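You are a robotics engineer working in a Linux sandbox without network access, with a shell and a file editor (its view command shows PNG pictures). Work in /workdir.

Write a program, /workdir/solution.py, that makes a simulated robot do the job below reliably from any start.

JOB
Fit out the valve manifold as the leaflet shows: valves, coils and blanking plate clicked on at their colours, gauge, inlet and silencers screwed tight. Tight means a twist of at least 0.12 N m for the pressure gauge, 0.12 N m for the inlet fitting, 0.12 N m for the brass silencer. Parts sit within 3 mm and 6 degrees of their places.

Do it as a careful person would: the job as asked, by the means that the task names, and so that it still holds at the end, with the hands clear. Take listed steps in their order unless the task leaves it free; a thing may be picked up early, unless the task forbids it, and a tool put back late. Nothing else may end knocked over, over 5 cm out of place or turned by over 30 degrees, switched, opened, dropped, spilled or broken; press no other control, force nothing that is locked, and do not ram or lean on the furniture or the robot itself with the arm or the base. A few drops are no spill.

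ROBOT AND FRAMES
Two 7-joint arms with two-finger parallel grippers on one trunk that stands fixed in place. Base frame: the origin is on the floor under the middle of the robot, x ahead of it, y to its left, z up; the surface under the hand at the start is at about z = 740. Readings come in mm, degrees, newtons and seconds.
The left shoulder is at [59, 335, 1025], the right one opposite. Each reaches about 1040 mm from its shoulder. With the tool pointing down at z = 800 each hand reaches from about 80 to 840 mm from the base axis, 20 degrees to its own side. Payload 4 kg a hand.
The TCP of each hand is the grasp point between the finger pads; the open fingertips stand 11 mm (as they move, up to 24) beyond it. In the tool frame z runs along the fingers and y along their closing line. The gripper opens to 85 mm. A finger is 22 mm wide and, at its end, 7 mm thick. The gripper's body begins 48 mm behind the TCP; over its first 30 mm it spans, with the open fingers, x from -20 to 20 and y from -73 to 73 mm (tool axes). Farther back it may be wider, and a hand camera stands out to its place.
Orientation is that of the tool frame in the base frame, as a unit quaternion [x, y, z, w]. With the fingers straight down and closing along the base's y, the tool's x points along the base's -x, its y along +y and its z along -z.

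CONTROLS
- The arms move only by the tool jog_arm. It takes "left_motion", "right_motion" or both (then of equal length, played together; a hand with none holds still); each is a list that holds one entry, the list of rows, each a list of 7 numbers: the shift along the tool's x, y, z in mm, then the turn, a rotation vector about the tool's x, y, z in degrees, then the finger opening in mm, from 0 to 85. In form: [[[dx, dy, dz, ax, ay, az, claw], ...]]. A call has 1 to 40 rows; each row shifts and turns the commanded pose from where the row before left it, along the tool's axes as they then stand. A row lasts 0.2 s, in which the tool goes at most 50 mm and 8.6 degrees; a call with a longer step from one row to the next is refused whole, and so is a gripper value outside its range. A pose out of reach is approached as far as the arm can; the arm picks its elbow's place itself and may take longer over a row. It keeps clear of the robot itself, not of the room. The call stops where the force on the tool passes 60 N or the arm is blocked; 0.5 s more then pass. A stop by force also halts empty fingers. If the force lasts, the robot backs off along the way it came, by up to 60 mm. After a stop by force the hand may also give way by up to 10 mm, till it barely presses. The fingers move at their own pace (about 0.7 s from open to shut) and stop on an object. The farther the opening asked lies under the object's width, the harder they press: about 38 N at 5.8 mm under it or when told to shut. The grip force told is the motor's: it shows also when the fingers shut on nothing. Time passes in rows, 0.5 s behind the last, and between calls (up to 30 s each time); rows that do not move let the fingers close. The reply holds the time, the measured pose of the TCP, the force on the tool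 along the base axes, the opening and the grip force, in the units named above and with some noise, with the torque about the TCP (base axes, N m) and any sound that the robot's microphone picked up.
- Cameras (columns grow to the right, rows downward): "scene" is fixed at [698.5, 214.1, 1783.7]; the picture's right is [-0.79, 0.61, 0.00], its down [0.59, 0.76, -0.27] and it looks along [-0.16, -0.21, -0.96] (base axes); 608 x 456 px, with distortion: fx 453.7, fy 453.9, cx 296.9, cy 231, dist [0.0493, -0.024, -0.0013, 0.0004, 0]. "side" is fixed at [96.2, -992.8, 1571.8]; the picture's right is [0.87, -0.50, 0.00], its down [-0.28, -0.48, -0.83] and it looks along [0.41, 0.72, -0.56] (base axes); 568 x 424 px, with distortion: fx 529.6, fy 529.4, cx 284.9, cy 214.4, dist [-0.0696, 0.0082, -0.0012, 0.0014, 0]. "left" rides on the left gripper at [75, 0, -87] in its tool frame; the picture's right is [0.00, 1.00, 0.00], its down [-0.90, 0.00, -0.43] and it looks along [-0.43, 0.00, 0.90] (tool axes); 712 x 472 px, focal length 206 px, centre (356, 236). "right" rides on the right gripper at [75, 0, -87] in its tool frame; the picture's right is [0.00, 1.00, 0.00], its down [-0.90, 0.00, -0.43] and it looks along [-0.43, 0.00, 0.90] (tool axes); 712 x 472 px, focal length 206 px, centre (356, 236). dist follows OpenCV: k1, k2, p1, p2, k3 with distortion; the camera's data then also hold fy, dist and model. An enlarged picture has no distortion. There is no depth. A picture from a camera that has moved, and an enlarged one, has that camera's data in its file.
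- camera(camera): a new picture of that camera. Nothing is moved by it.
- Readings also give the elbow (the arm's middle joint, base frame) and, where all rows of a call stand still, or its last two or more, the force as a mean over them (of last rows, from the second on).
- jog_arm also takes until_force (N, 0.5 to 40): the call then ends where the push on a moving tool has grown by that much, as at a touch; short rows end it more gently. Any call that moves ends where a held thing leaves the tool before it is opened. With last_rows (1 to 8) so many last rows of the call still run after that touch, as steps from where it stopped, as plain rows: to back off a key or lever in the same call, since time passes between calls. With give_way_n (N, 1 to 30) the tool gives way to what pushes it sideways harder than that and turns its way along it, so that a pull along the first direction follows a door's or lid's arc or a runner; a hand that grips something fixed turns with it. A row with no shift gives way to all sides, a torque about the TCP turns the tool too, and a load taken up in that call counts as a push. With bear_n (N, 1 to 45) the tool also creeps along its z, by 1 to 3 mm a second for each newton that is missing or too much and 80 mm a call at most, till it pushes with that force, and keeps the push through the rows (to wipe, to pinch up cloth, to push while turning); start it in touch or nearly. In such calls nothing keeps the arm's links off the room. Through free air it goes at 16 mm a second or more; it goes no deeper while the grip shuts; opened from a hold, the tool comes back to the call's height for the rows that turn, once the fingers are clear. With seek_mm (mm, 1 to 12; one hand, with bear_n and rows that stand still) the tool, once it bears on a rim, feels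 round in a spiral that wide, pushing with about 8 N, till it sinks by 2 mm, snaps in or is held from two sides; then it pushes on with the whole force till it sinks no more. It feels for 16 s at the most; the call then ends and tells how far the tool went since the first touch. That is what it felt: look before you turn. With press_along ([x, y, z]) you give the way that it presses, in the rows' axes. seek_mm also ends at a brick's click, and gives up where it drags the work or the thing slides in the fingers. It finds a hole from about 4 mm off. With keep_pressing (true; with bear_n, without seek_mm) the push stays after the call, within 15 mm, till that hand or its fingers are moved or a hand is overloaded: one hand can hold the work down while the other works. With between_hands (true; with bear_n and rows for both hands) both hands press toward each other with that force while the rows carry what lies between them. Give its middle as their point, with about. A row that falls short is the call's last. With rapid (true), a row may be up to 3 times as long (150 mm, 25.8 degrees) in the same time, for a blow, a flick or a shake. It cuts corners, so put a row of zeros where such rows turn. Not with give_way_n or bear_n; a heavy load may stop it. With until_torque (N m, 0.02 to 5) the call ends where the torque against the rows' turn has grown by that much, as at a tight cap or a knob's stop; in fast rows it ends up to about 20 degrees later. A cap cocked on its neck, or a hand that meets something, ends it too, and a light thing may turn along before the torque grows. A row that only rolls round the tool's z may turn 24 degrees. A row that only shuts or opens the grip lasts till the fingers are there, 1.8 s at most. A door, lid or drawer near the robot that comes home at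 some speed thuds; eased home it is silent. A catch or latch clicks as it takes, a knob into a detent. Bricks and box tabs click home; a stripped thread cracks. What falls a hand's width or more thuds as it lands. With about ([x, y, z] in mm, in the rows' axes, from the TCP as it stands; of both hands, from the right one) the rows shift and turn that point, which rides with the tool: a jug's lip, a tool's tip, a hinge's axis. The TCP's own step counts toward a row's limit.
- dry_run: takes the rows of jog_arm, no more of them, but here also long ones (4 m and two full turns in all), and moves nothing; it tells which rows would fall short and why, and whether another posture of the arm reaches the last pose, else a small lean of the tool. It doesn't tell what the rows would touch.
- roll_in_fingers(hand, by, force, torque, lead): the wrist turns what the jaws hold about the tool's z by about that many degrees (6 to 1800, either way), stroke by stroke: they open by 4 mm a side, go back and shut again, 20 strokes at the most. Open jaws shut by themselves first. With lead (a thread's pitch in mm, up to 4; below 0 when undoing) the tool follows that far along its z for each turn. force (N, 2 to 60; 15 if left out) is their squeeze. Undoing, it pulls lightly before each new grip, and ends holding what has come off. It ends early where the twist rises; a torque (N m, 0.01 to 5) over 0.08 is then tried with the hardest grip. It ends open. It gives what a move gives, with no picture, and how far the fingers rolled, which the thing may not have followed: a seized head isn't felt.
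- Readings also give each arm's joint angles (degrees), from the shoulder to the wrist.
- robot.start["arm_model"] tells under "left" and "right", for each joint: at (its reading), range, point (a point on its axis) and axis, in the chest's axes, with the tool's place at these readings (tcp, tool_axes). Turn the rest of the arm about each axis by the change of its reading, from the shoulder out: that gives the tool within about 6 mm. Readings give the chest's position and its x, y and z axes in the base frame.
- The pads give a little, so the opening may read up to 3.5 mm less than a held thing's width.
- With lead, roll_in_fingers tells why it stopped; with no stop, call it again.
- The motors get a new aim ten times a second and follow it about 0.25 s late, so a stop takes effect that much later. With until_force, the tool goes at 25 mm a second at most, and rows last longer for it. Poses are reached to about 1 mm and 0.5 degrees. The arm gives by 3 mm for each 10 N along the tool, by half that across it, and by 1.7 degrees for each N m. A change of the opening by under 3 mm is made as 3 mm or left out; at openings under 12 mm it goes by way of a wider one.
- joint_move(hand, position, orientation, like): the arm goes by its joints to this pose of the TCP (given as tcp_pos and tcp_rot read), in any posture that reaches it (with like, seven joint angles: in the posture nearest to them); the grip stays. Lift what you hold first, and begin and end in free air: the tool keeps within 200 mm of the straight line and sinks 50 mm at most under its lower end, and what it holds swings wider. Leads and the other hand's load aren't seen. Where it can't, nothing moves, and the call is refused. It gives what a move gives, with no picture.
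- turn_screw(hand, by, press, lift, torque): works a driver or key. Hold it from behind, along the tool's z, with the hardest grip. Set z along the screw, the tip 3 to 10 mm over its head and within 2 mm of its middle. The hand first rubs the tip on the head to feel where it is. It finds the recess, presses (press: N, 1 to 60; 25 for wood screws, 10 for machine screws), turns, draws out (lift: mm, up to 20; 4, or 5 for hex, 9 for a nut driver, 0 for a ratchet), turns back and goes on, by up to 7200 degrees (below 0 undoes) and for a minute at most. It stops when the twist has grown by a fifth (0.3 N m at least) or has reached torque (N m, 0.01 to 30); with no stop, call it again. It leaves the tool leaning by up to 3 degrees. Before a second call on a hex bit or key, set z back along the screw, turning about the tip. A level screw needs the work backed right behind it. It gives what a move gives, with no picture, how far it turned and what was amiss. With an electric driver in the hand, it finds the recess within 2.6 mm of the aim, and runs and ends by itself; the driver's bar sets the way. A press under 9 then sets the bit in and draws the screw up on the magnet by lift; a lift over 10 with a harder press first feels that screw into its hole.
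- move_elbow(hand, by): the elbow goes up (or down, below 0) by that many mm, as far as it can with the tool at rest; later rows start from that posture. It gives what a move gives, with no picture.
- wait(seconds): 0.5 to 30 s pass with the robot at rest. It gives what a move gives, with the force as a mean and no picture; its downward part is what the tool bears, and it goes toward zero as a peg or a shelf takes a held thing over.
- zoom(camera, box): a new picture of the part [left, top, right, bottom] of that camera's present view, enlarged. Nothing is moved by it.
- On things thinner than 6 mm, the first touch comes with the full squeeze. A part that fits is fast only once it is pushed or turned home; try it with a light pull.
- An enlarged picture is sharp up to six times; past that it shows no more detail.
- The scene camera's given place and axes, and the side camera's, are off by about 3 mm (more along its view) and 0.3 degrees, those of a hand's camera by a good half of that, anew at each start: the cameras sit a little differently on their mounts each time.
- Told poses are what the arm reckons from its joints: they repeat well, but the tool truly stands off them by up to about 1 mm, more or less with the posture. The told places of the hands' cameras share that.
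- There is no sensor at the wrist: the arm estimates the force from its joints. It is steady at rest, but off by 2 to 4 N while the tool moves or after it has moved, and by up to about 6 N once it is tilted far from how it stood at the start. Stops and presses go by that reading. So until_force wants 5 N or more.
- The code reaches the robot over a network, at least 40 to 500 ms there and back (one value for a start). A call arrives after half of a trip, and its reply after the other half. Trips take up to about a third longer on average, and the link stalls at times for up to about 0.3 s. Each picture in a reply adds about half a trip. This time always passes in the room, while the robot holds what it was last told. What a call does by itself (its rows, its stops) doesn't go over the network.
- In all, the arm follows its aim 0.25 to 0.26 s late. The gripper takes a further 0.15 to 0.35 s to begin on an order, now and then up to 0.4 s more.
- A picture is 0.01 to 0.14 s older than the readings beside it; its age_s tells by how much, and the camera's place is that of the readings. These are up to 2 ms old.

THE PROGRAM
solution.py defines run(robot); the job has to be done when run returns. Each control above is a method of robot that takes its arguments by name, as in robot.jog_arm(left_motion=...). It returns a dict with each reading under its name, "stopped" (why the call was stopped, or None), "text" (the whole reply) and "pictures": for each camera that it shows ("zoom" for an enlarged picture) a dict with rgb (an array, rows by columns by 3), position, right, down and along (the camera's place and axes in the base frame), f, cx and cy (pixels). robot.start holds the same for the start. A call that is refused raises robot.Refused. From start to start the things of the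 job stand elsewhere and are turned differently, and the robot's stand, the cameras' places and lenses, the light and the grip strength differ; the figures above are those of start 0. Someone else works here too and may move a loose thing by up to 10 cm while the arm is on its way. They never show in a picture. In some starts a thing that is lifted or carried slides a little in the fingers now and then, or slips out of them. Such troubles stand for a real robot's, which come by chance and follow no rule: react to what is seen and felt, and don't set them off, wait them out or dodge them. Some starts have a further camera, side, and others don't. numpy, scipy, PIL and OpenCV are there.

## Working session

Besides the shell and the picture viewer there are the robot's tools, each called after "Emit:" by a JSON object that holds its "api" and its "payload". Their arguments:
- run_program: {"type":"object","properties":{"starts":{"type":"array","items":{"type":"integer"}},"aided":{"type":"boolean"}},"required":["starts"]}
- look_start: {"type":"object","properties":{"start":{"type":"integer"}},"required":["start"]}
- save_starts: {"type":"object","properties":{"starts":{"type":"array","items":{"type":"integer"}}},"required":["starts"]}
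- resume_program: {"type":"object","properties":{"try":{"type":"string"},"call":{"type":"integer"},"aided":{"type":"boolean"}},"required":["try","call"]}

Start 0 reads:
t: 0.0
left_tcp_pos: [511.2, 184.3, 1030.1]
left_tcp_rot: [0.001, 1.0, 0.0, 0.0]
left_contact_force: [0.0, 0.0, 0.0]
left_torque: [0.0, 0.0, 0.0]
left_width: 85.0
left_finger_force: 0.0
left_joint angles: [-5.5, 28.2, -38.1, 78.6, 17.3, 79.1, 147.6]
left_elbow: [254.0, 355.0, 1397.0]
right_tcp_pos: [501.0, -211.3, 1043.4]
right_tcp_rot: [0.0, 1.0, 0.0, 0.001]
right_contact_force: [0.0, 0.0, 0.0]
right_torque: [0.0, 0.0, 0.0]
right_width: 85.0
right_finger_force: 0.0
right_joint angles: [-16.9, 29.1, -52.3, 80.1, 22.9, 81.8, 144.9]
right_elbow: [249.0, -396.0, 1395.1]
chest position: [0.0, -0.0, 1024.8]
chest axes: [[1.0, -0.0002, 0.0], [0.0002, 1.0, 0.0], [0.0, 0.0, 1.0]]
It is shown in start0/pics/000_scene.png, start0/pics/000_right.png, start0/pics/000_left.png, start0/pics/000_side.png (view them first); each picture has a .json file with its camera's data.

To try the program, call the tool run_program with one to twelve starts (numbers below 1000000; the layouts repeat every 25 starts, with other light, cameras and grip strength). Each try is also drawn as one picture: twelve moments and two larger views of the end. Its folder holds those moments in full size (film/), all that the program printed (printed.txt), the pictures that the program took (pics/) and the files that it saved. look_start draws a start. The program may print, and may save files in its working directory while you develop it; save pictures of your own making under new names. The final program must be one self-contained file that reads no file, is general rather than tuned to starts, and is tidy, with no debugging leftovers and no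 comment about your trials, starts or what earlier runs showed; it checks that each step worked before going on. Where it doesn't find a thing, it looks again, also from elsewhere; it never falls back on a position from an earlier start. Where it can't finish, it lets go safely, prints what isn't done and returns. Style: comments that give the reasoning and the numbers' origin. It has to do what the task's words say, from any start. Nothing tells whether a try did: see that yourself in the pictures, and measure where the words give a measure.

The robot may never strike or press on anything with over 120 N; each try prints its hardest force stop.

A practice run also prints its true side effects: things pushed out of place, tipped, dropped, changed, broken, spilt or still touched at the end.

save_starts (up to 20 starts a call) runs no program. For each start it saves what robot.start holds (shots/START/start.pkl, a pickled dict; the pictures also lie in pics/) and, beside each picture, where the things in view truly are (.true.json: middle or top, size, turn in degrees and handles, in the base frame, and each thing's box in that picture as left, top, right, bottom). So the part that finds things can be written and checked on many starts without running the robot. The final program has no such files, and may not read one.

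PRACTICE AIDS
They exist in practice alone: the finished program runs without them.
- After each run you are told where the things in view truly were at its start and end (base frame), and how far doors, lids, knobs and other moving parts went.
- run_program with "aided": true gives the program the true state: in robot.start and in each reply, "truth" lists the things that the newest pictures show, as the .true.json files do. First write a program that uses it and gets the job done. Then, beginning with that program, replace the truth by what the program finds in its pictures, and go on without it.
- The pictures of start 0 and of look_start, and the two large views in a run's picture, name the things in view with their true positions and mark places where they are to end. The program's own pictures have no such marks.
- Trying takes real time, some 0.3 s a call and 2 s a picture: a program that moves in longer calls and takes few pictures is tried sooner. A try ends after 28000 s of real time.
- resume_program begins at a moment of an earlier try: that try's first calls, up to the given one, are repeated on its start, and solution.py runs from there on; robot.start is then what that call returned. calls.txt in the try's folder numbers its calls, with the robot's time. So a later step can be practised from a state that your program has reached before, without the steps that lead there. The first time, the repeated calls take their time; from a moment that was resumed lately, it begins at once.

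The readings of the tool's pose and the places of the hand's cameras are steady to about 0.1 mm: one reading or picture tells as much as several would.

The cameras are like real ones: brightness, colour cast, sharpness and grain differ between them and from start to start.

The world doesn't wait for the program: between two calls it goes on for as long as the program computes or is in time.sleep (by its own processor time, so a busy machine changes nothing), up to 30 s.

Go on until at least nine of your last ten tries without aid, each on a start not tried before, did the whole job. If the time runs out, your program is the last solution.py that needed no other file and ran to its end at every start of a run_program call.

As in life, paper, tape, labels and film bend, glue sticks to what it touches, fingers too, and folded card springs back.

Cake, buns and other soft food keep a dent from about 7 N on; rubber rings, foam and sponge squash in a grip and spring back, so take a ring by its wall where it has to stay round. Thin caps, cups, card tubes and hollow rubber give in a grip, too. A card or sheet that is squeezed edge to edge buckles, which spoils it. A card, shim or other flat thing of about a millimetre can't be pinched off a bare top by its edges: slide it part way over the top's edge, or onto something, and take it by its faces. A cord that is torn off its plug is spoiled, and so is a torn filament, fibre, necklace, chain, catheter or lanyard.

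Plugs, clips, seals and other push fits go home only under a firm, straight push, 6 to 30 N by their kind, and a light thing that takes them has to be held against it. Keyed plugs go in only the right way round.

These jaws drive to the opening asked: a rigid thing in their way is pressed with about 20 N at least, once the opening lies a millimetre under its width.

```bash
cd /workdir; ls -laR . | head -50; for f in start0/pics/*.json; do echo $f; cat $f; echo; done; nproc; free -g; python3 -c "import sys, numpy, scipy, cv2, PIL; print(sys.version, numpy.__version__, scipy.__version__, cv2.__version__, PIL.__version__)"; pip list 2>/dev/null
```

```text
.:
total 16
drwxr-xr-x  4 agent agent 4096 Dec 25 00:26 .
drwxr-xr-x 22 root  root  4096 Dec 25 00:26 ..
drwxr-xr-x  2 agent agent 4096 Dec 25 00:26 pics
drwxr-xr-x  3 agent agent 4096 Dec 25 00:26 start0

./pics:
total 8
drwxr-xr-x 2 agent agent 4096 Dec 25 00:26 .
drwxr-xr-x 4 agent agent 4096 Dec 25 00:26 ..

./start0:
total 12
drwxr-xr-x 3 agent agent 4096 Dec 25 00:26 .
drwxr-xr-x 4 agent agent 4096 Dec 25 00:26 ..
drwxr-xr-x 2 agent agent 4096 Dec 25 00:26 pics

./start0/pics:
total 1492
drwxr-xr-x 2 agent agent   4096 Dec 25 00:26 .
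drwxr-xr-x 3 agent agent   4096 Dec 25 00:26 ..
-rw-r--r-- 1 agent agent    190 Jan  1  1970 000_left.json
-rw-r--r-- 1 agent agent 412897 Jan  1  1970 000_left.png
-rw-r--r-- 1 agent agent    190 Jan  1  1970 000_right.json
-rw-r--r-- 1 agent agent 417838 Jan  1  1970 000_right.png
-rw-r--r-- 1 agent agent    274 Jan  1  1970 000_scene.json
-rw-r--r-- 1 agent agent 379052 Jan  1  1970 000_scene.png
-rw-r--r-- 1 agent agent    274 Jan  1  1970 000_side.json
-rw-r--r-- 1 agent agent 285018 Jan  1  1970 000_side.png
start0/pics/000_left.json
{"position": [436.6, 184.2, 1118.3], "right": [0.0016, 1.0, -0.0], "down": [0.9033, -0.0014, 0.429], "along": [0.429, -0.0007, -0.9033], "f": 206.4, "cx": 356.0, "cy": 236.0, "age_s": 0.031}
start0/pics/000_right.json
{"position": [425.3, -210.9, 1130.0], "right": [0.0009, 1.0, 0.0006], "down": [0.9028, -0.0011, 0.43], "along": [0.43, 0.0002, -0.9028], "f": 206.4, "cx": 356.0, "cy": 236.0, "age_s": 0.046}
start0/pics/000_scene.json
{"position": [698.5, 214.1, 1783.7], "right": [-0.7935, 0.6086, 0.0], "down": [0.5865, 0.7648, -0.2668], "along": [-0.1623, -0.2117, -0.9638], "f": 453.7, "cx": 296.9, "cy": 231.0, "fy": 453.9, "dist": [0.0493, -0.024, -0.0013, 0.0004, 0], "model": "radial", "age_s": 0.077}
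start0/pics/000_side.json
{"position": [96.2, -992.8, 1571.8], "right": [0.8666, -0.499, 0.0], "down": [-0.2792, -0.4849, -0.8288], "along": [0.4136, 0.7182, -0.5596], "f": 529.6, "cx": 284.9, "cy": 214.4, "fy": 529.4, "dist": [-0.0696, 0.0082, -0.0012, 0.0014, 0], "model": "radial", "age_s": 0.093}
2
               total        used        free      shared  buff/cache   available
Mem:               3           0           3           0           0           3
Swap:              0           0           0
3.13.15 (main, Aug  5 2026, 12:25:43) [GCC 15.3.0] 2.3.5 1.16.1 4.12.0 12.3.0
```

View /workdir/start0/pics/000_scene.png

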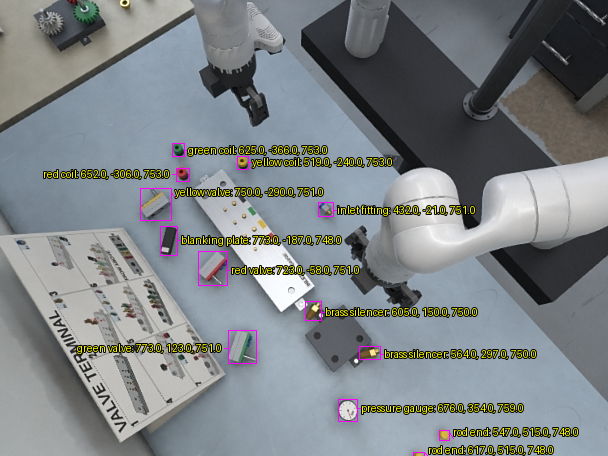

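View /workdir/start0/pics/000_right.png

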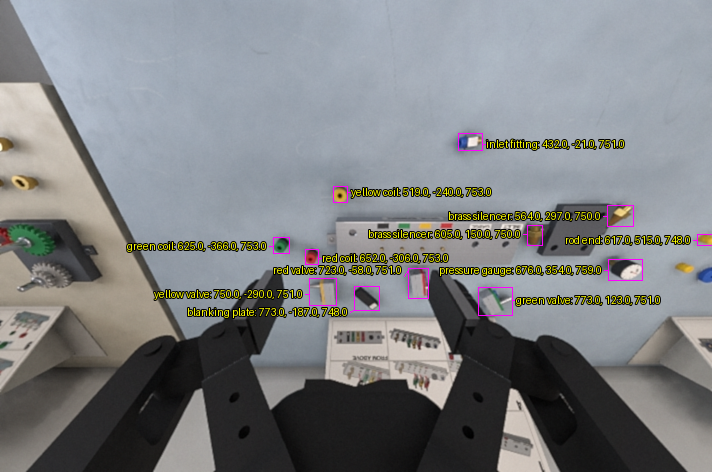

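View /workdir/start0/pics/000_left.png

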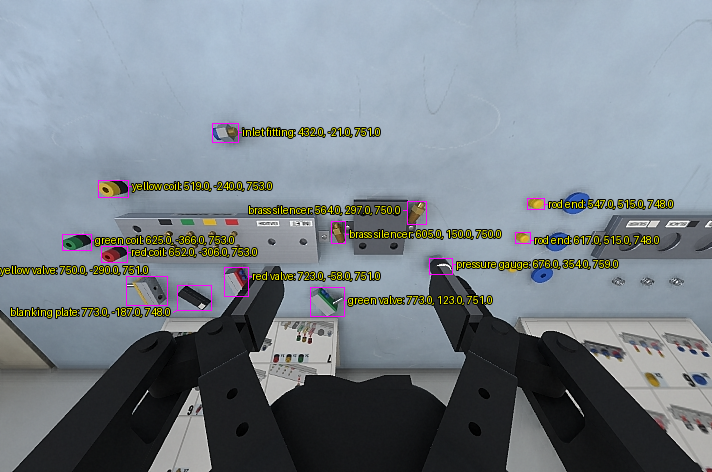

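View /workdir/start0/pics/000_side.png

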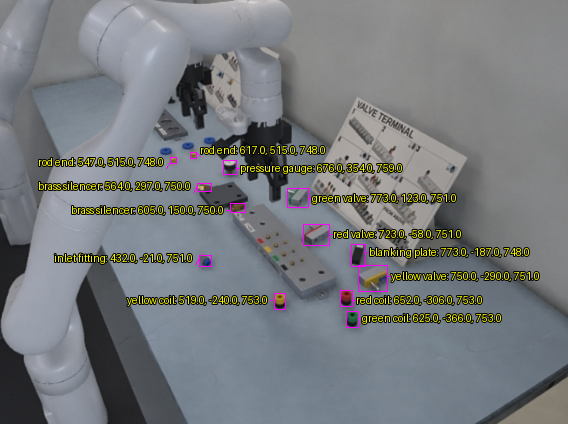

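Emit:
{"api": "save_starts", "payload": {"starts": [0,1,2,3,4,5,6,7,8,9,10,11,12]}}

```text
shots/0: start.pkl, pics/000_scene.true.json, pics/000_right.true.json, pics/000_left.true.json, pics/000_side.true.json
shots/1: start.pkl, pics/000_scene.true.json, pics/000_right.true.json, pics/000_left.true.json, pics/000_side.true.json
shots/2: start.pkl, pics/000_scene.true.json, pics/000_right.true.json, pics/000_left.true.json, pics/000_side.true.json
shots/3: start.pkl, pics/000_scene.true.json, pics/000_right.true.json, pics/000_left.true.json, pics/000_side.true.json
shots/4: start.pkl, pics/000_scene.true.json, pics/000_right.true.json, pics/000_left.true.json, pics/000_side.true.json
shots/5: start.pkl, pics/000_scene.true.json, pics/000_right.true.json, pics/000_left.true.json, pics/000_side.true.json
shots/6: start.pkl, pics/000_scene.true.json, pics/000_right.true.json, pics/000_left.true.json, pics/000_side.true.json
shots/7: start.pkl, pics/000_scene.true.json, pics/000_right.true.json, pics/000_left.true.json, pics/000_side.true.json
shots/8: start.pkl, pics/000_scene.true.json, pics/000_right.true.json, pics/000_left.true.json, pics/000_side.true.json
shots/9: start.pkl, pics/000_scene.true.json, pics/000_right.true.json, pics/000_left.true.json, pics/000_side.true.json
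shots/10: start.pkl, pics/000_scene.true.json, pics/000_right.true.json, pics/000_left.true.json, pics/000_side.true.json
shots/11: start.pkl, pics/000_scene.true.json, pics/000_right.true.json, pics/000_left.true.json, pics/000_side.true.json
shots/12: start.pkl, pics/000_scene.true.json, pics/000_right.true.json, pics/000_left.true.json, pics/000_side.true.json
```

```bash
cd /workdir; cat > solution.py <<'E'
import numpy as np
def run(robot):
    s=robot.start
    print({k:(v if k not in('pictures',) else list(v)) for k,v in s.items()})
    for cam,box in [('side',[320,90,500,280]),('side',[335,110,430,190]),('side',[390,140,490,220]),('side',[320,160,420,240]),('side',[370,190,470,275]),('scene',[0,225,230,445]),('scene',[185,160,325,320]),('scene',[290,290,400,430]),('side',[190,170,350,310])]:
        r=robot.zoom(camera=cam,box=box)
        print(r['text'], {k:(v if k!='rgb' else v.shape) for k,v in r['pictures']['zoom'].items()})
E
```

```text
(no output)
```

Emit:
{"api": "run_program", "payload": {"starts": [0], "aided": true}}

```text
start 0: the program ran to its end; ended at 4 s after 9 calls; force stops 0; side effects: none; picture: runs/002_start0/film.png
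truly, at the start (base frame, mm): inlet fitting middle [432.0, -21.0, 751.0], turned -83.0 degrees; pressure gauge middle [676.0, 354.0, 759.0], turned -153.0 degrees; brass silencer middle [564.0, 297.0, 750.0], turned -23.0 degrees; brass silencer middle [605.0, 150.0, 750.0], turned -73.0 degrees; red valve middle [723.0, -58.0, 751.0], turned 90.0 degrees; yellow valve middle [750.0, -290.0, 751.0], turned -101.0 degrees; green valve middle [773.0, 123.0, 751.0], turned 113.0 degrees; blanking plate middle [773.0, -187.0, 748.0], turned 133.0 degrees; red coil middle [652.0, -306.0, 753.0], turned 173.0 degrees; yellow coil middle [519.0, -240.0, 753.0], turned 19.0 degrees; green coil middle [625.0, -366.0, 753.0], turned -122.0 degrees; rod end middle [547.0, 515.0, 748.0], turned -90.0 degrees; rod end middle [617.0, 515.0, 748.0], turned -90.0 degrees
truly, at the end (base frame, mm): inlet fitting middle [432.0, -21.0, 751.0], turned -83.0 degrees; pressure gauge middle [676.0, 354.0, 759.0], turned -153.0 degrees; brass silencer middle [564.0, 297.0, 750.0], turned -23.0 degrees; brass silencer middle [605.0, 150.0, 750.0], turned -73.0 degrees; red valve middle [723.0, -58.0, 751.0], turned 90.0 degrees; yellow valve middle [750.0, -290.0, 751.0], turned -101.0 degrees; green valve middle [773.0, 123.0, 751.0], turned 113.0 degrees; blanking plate middle [773.0, -187.0, 748.0], turned 133.0 degrees; red coil middle [652.0, -306.0, 753.0], turned 173.0 degrees; yellow coil middle [519.0, -240.0, 753.0], turned 19.0 degrees; green coil middle [625.0, -366.0, 753.0], turned -122.0 degrees; rod end middle [547.0, 515.0, 748.0], turned -90.0 degrees; rod end middle [617.0, 515.0, 748.0], turned -90.0 degrees
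': 1158.6, 'cx': 7.2, 'cy': 275.6, 'age_s': 0.053, 'rgb': (421, 568, 3)}
5.23 times; it has an f, cx and cy of its own {'position': array([  96.2, -992.8, 1571.8]), 'right': array([ 0.8666, -0.499 ,  0.    ]), 'down': array([-0.2792, -0.4849, -0.8288]), 'along': array([ 0.4136,  0.7182, -0.5596]), 'f': 2767.4, 'cx': -228.6, 'cy': 548.8, 'age_s': 0.083, 'rgb': (421, 568, 3)}
5.21 times; it has an f, cx and cy of its own {'position': array([  96.2, -992.8, 1571.8]), 'right': array([ 0.8666, -0.499 ,  0.    ]), 'down': array([-0.2792, -0.4849, -0.8288]), 'along': array([ 0.4136,  0.7182, -0.5596]), 'f': 2758.8, 'cx': -529.9, 'cy': 391.0, 'age_s': 0.073, 'rgb': (421, 568, 3)}
5.24 times; it has an f, cx and cy of its own {'position': array([  96.2, -992.8, 1571.8]), 'right': array([ 0.8666, -0.499 ,  0.    ]), 'down': array([-0.2792, -0.4849, -0.8288]), 'along': array([ 0.4136,  0.7182, -0.5596]), 'f': 2776.1, 'cx': -163.5, 'cy': 286.0, 'age_s': 0.052, 'rgb': (421, 568, 3)}
4.91 times; it has an f, cx and cy of its own {'position': array([  96.2, -992.8, 1571.8]), 'right': array([ 0.8666, -0.499 ,  0.    ]), 'down': array([-0.2792, -0.4849, -0.8288]), 'along': array([ 0.4136,  0.7182, -0.5596]), 'f': 2602.0, 'cx': -383.8, 'cy': 120.4, 'age_s': 0.052, 'rgb': (421, 568, 3)}
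2.08 times; it has an f, cx and cy of its own {'position': array([ 698.5,  214.1, 1783.7]), 'right': array([-0.7935,  0.6086,  0.    ]), 'down': array([ 0.5865,  0.7648, -0.2668]), 'along': array([-0.1623, -0.2117, -0.9638]), 'f': 945.3, 'cx': 640.6, 'cy': 12.4, 'age_s': 0.083, 'rgb': (454, 608, 3)}
2.85 times; it has an f, cx and cy of its own {'position': array([ 698.5,  214.1, 1783.7]), 'right': array([-0.7935,  0.6086,  0.    ]), 'down': array([ 0.5865,  0.7648, -0.2668]), 'along': array([-0.1623, -0.2117, -0.9638]), 'f': 1291.2, 'cx': 422.7, 'cy': 201.4, 'age_s': 0.036, 'rgb': (454, 608, 3)}
3.28 times; it has an f, cx and cy of its own {'position': array([ 698.5,  214.1, 1783.7]), 'right': array([-0.7935,  0.6086,  0.    ]), 'down': array([ 0.5865,  0.7648, -0.2668]), 'along': array([-0.1623, -0.2117, -0.9638]), 'f': 1486.3, 'cx': 146.9, 'cy': -192.8, 'age_s': 0.092, 'rgb': (454, 608, 3)}
2.99 times; it has an f, cx and cy of its own {'position': array([  96.2, -992.8, 1571.8]), 'right': array([ 0.8666, -0.499 ,  0.    ]), 'down': array([-0.2792, -0.4849, -0.8288]), 'along': array([ 0.4136,  0.7182, -0.5596]), 'f': 1585.1, 'cx': 329.0, 'cy': 133.1, 'age_s': 0.098, 'rgb': (421, 568, 3)}
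```

```bash
cd /workdir; ls -R runs/002_start0; head -c 6000 runs/002_start0/printed.txt; echo; cat runs/002_start0/calls.txt; cat shots/0/pics/000_scene.true.json
```

```text
runs/002_start0:
calls.txt
film
film.png
pics
printed.txt
solution.py

runs/002_start0/film:
00_0s.png
01_0s.png
02_0s.png
03_0s.png
04_0s.png
05_0s.png
06_4s.png
07_4s.png
08_4s.png
09_4s.png
10_4s.png
11_4s.png

runs/002_start0/pics:
000_left.json
000_left.png
000_right.json
000_right.png
000_scene.json
000_scene.png
000_side.json
000_side.png
001_zoom.json
001_zoom.png
002_zoom.json
002_zoom.png
003_zoom.json
003_zoom.png
004_zoom.json
004_zoom.png
005_zoom.json
005_zoom.png
006_zoom.json
006_zoom.png
007_zoom.json
007_zoom.png
008_zoom.json
008_zoom.png
009_zoom.json
009_zoom.png
{'stopped': None, 'text': 't: 0.0\nleft_tcp_pos: [511.2, 184.3, 1030.1]\nleft_tcp_rot: [0.001, 1.0, 0.0, 0.0]\nleft_contact_force: [0.0, 0.0, 0.0]\nleft_torque: [0.0, 0.0, 0.0]\nleft_width: 85.0\nleft_finger_force: 0.0\nleft_joint angles: [-5.5, 28.2, -38.1, 78.6, 17.3, 79.1, 147.6]\nleft_elbow: [254.0, 355.0, 1397.0]\nright_tcp_pos: [501.0, -211.3, 1043.4]\nright_tcp_rot: [0.0, 1.0, 0.0, 0.001]\nright_contact_force: [0.0, 0.0, 0.0]\nright_torque: [0.0, 0.0, 0.0]\nright_width: 85.0\nright_finger_force: 0.0\nright_joint angles: [-16.9, 29.1, -52.3, 80.1, 22.9, 81.8, 144.9]\nright_elbow: [249.0, -396.0, 1395.1]\nchest position: [0.0, -0.0, 1024.8]\nchest axes: [[1.0, -0.0002, 0.0], [0.0002, 1.0, 0.0], [0.0, 0.0, 1.0]]', 't': 0.0, 'left_tcp_pos': [511.2, 184.3, 1030.1], 'left_tcp_rot': [0.001, 1.0, 0.0, 0.0], 'left_contact_force': [0.0, 0.0, 0.0], 'left_torque': [0.0, 0.0, 0.0], 'left_width': 85.0, 'left_finger_force': 0.0, 'left_joint angles': [-5.5, 28.2, -38.1, 78.6, 17.3, 79.1, 147.6], 'left_elbow': [254.0, 355.0, 1397.0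], 'right_tcp_pos': [501.0, -211.3, 1043.4], 'right_tcp_rot': [0.0, 1.0, 0.0, 0.001], 'right_contact_force': [0.0, 0.0, 0.0], 'right_torque': [0.0, 0.0, 0.0], 'right_width': 85.0, 'right_finger_force': 0.0, 'right_joint angles': [-16.9, 29.1, -52.3, 80.1, 22.9, 81.8, 144.9], 'right_elbow': [249.0, -396.0, 1395.1], 'chest position': [0.0, -0.0, 1024.8], 'chest axes': [[1.0, -0.0002, 0.0], [0.0002, 1.0, 0.0], [0.0, 0.0, 1.0]], 'truth': [{'name': 'inlet fitting', 'centre': [432.0, -21.0, 751.0], 'size': [22.0, 25.0, 33.0], 'yaw': -83.0, 'tilt': 90, 'foot_top_z': [740.0, 762.0]}, {'name': 'pressure gauge', 'centre': [676.0, 354.0, 759.0], 'size': [40.0, 40.0, 39.0], 'yaw': -153.0, 'tilt': 0, 'foot_top_z': [740.0, 779.0]}, {'name': 'brass silencer', 'centre': [564.0, 297.0, 750.0], 'size': [21.0, 24.0, 43.0], 'yaw': -23.0, 'tilt': 98, 'foot_top_z': [737.0, 763.0]}, {'name': 'brass silencer', 'centre': [605.0, 150.0, 750.0], 'size': [21.0, 24.0, 43.0], 'yaw': -73.0, 'tilt': 93, 'foot_top_z': [734.0, 767.0]}, {'name': 'red valve', 'centre': [723.0, -58.0, 751.0], 'size': [22.0, 64.0, 58.0], 'yaw': 90.0, 'tilt': 90, 'foot_top_z': [740.0, 762.0]}, {'name': 'yellow valve', 'centre': [750.0, -290.0, 751.0], 'size': [22.0, 64.0, 58.0], 'yaw': -101.0, 'tilt': 90, 'foot_top_z': [740.0, 762.0]}, {'name': 'green valve', 'centre': [773.0, 123.0, 751.0], 'size': [22.0, 64.0, 58.0], 'yaw': 113.0, 'tilt': 90, 'foot_top_z': [740.0, 762.0]}, {'name': 'blanking plate', 'centre': [773.0, -187.0, 748.0], 'size': [22.0, 64.0, 16.0], 'yaw': 133.0, 'tilt': 0, 'foot_top_z': [740.0, 756.0]}, {'name': 'red coil', 'centre': [652.0, -306.0, 753.0], 'size': [24.0, 24.0, 26.0], 'yaw': 173.0, 'tilt': 0, 'foot_top_z': [740.0, 766.0]}, {'name': 'yellow coil', 'centre': [519.0, -240.0, 753.0], 'size': [24.0,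 24.0, 26.0], 'yaw': 19.0, 'tilt': 0, 'foot_top_z': [740.0, 766.0]}, {'name': 'green coil', 'centre': [625.0, -366.0, 753.0], 'size': [24.0, 24.0, 26.0], 'yaw': -122.0, 'tilt': 0, 'foot_top_z': [740.0, 766.0]}, {'name': 'rod end', 'centre': [547.0, 515.0, 748.0], 'size': [18.0, 18.0, 17.0], 'yaw': -90.0, 'tilt': 0, 'foot_top_z': [740.0, 757.0]}, {'name': 'rod end', 'centre': [617.0, 515.0, 748.0], 'size': [18.0, 18.0, 17.0], 'yaw': -90.0, 'tilt': 0, 'foot_top_z': [740.0, 757.0]}], 'pictures': ['scene', 'right', 'left', 'side'], 'arm_model': {'left': {'at': [-5.53, 28.21, -38.05, 78.55, 17.25, 79.05, 147.62], 'range': [[-175.0, 175.0], [-126.0, 126.0], [-175.0, 175.0], [2.0, 145.0], [-175.0, 175.0], [-117.0, 117.0], [-175.0, 175.0]], 'point': [[60.0, 330.0, -128.4], [59.5, 335.3, 0.0], [157.9, 351.3, 185.4], [253.9, 355.5, 372.6], [423.6, 240.4, 334.9], [511.3, 184.5, 314.8], [511.2, 184.3, 147.3]], 'axis': [[0.0, 0.0, -1.0], [-0.0964, 0.9953, 0.0], [0.4705, 0.0456, 0.8812], [0.4648, 0.8361, -0.2914], [0.8285, -0.5267, -0.1899], [0.5365, 0.8439, -0.0002], [-0.0001, -0.0002, -1.0]], 'slides': [False, False, False, False, False, False, False], 'tcp': [511.2, 184.3, 5.3], 'tool_axes': [[-1.0, 0.0011, 0.0001], [0.0011, 1.0, -0.0002], [-0.0001, -0.0002, -1.0]]}, 'right': {'at': [-16.88, 29.08, -52.33, 80.07, 22.88, 81.78, 144.87], 'range': [[-175.0, 175.0], [-126.0, 126.0], [-175.0, 175.0], [2.0, 145.0], [-175.0, 175.0], [-117.0, 117.0], [-175.0, 175.0]], 'point': [[60.0, -330.0, -128.4], [58.4, -335.1, 0.0], [154.4, -370.9, 183.9], [249.2, -395.6, 370.2], [414.9, -272.0, 343.1], [500.6, -211.6, 328.0], [500.7, -211.4, 160.6]], 'axis': [[0.0, 0.0, 1.0], [0.2904, 0.9569, 0.0], [-0.4651, 0.1411, -0.874], [-0.4845, 0.7856, 0.3847], [-0.81, -0.569, 0.1419], [-0.5749, 0.8182, -0.0001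], [-0.0009, -0.0005, 1.0]], 'slides': [False, False, False, False, False, False, False], 'tcp': [500.8, -211.3, 18.5], 'tool_axes': [[-1.0, 0.0006, -0.0009], [0.0006, 1.0, 0.0005], [0.0009, 0.0005, -1.0]]}}}
2.19 times; it has an f, cx and cy of its own {'position': array([  96.2, -992.8, 1571.8]), 'right': array([ 0.8666, -0.499 ,  0.    ]), 'down': array([-0.2792, -0.4849, -0.8288]), 'along': array([ 0.4136,  0.7182, -0.5596]), 'f': 1158.6, 'cx': 7.2, 'cy': 275.6, 'age_s': 0.053, 'rgb': (421, 568, 3)}
5.23 times; it has an f, cx and cy of its own {'position': array([  96.2, -992.8, 1571.8]), 'right': array([ 0.8666, -0.499 ,  0.    ]), 'down': array([-0.2792, -0.4849, -0.8288]), 'along': array([ 0.4136,  0.7182, -0.5596]), 'f': 2767.4, 'cx': -228.6, 'cy': 548.8, 'age_s': 0.083, 'rgb': (421, 568, 3)}
5.21 times; it has an f, cx and cy of its own {'position': array([  96.2, -992.8, 1571.8]), 'right': array([ 0.8666, -0.499 ,  0.    ]), 'down': array([-0.2792, -0.4849, -0.8288]), 'along': array([ 0.4136,  0.7182, -0.5596]), 'f': 2758.8, 'cx': -529.9, 'cy': 391.0, 'age_s': 0.073, 'rgb': (421, 568, 3)}
5.24 times; it has an f, cx and cy of its own {'position': array([  96.2, -992.8, 1571.8]), 'right': array([ 0.8666, -0.499 ,  0.    ]), 'down': array([-0.2792, -0.4849, -0.8288]), 'along': array([ 0.4136,  0.7182, -0.5596]), 'f': 2776.1, 'cx
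1 0.2 s zoom
2 0.6 s zoom
3 1.0 s zoom
4 1.4 s zoom
5 1.8 s zoom
6 2.1 s zoom
7 2.6 s zoom
8 3.0 s zoom
9 3.3 s zoom
{"time_s": 0.0, "things": [{"name": "inlet fitting", "centre": [432.0, -21.0, 751.0], "size": [22.0, 25.0, 33.0], "yaw": -83.0, "tilt": 90, "foot_top_z": [740.0, 762.0], "box": [318, 202, 333, 216]}, {"name": "pressure gauge", "centre": [676.0, 354.0, 759.0], "size": [40.0, 40.0, 39.0], "yaw": -153.0, "tilt": 0, "foot_top_z": [740.0, 779.0], "box": [338, 399, 357, 421]}, {"name": "brass silencer", "centre": [564.0, 297.0, 750.0], "size": [21.0, 24.0, 43.0], "yaw": -23.0, "tilt": 98, "foot_top_z": [737.0, 763.0], "box": [359, 346, 380, 359]}, {"name": "brass silencer", "centre": [605.0, 150.0, 750.0], "size": [21.0, 24.0, 43.0], "yaw": -73.0, "tilt": 93, "foot_top_z": [734.0, 767.0], "box": [305, 301, 321, 320]}, {"name": "red valve", "centre": [723.0, -58.0, 751.0], "size": [22.0, 64.0, 58.0], "yaw": 90.0, "tilt": 90, "foot_top_z": [740.0, 762.0], "box": [198, 251, 227, 285]}, {"name": "yellow valve", "centre": [750.0, -290.0, 751.0], "size": [22.0, 64.0, 58.0], "yaw": -101.0, "tilt": 90, "foot_top_z": [740.0, 762.0], "box": [140, 188, 171, 220]}, {"name": "green valve", "centre": [773.0, 123.0, 751.0], "size": [22.0, 64.0, 58.0], "yaw": 113.0, "tilt": 90, "foot_top_z": [740.0, 762.0], "box": [228, 330, 256, 363]}, {"name": "blanking plate", "centre": [773.0, -187.0, 748.0], "size": [22.0, 64.0, 16.0], "yaw": 133.0, "tilt": 0, "foot_top_z": [740.0, 756.0], "box": [160, 226, 177, 255]}, {"name": "red coil", "centre": [652.0, -306.0, 753.0], "size": [24.0, 24.0, 26.0], "yaw": 173.0, "tilt": 0, "foot_top_z": [740.0, 766.0], "box": [176, 168, 189, 181]}, {"name": "yellow coil", "centre": [519.0, -240.0, 753.0], "size": [24.0, 24.0, 26.0], "yaw": 19.0, "tilt":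 0, "foot_top_z": [740.0, 766.0], "box": [237, 156, 248, 169]}, {"name": "green coil", "centre": [625.0, -366.0, 753.0], "size": [24.0, 24.0, 26.0], "yaw": -122.0, "tilt": 0, "foot_top_z": [740.0, 766.0], "box": [172, 143, 184, 156]}, {"name": "rod end", "centre": [547.0, 515.0, 748.0], "size": [18.0, 18.0, 17.0], "yaw": -90.0, "tilt": 0, "foot_top_z": [740.0, 757.0], "box": [439, 430, 449, 440]}, {"name": "rod end", "centre": [617.0, 515.0, 748.0], "size": [18.0, 18.0, 17.0], "yaw": -90.0, "tilt": 0, "foot_top_z": [740.0, 757.0], "box": [413, 452, 424, 463]}]}
```

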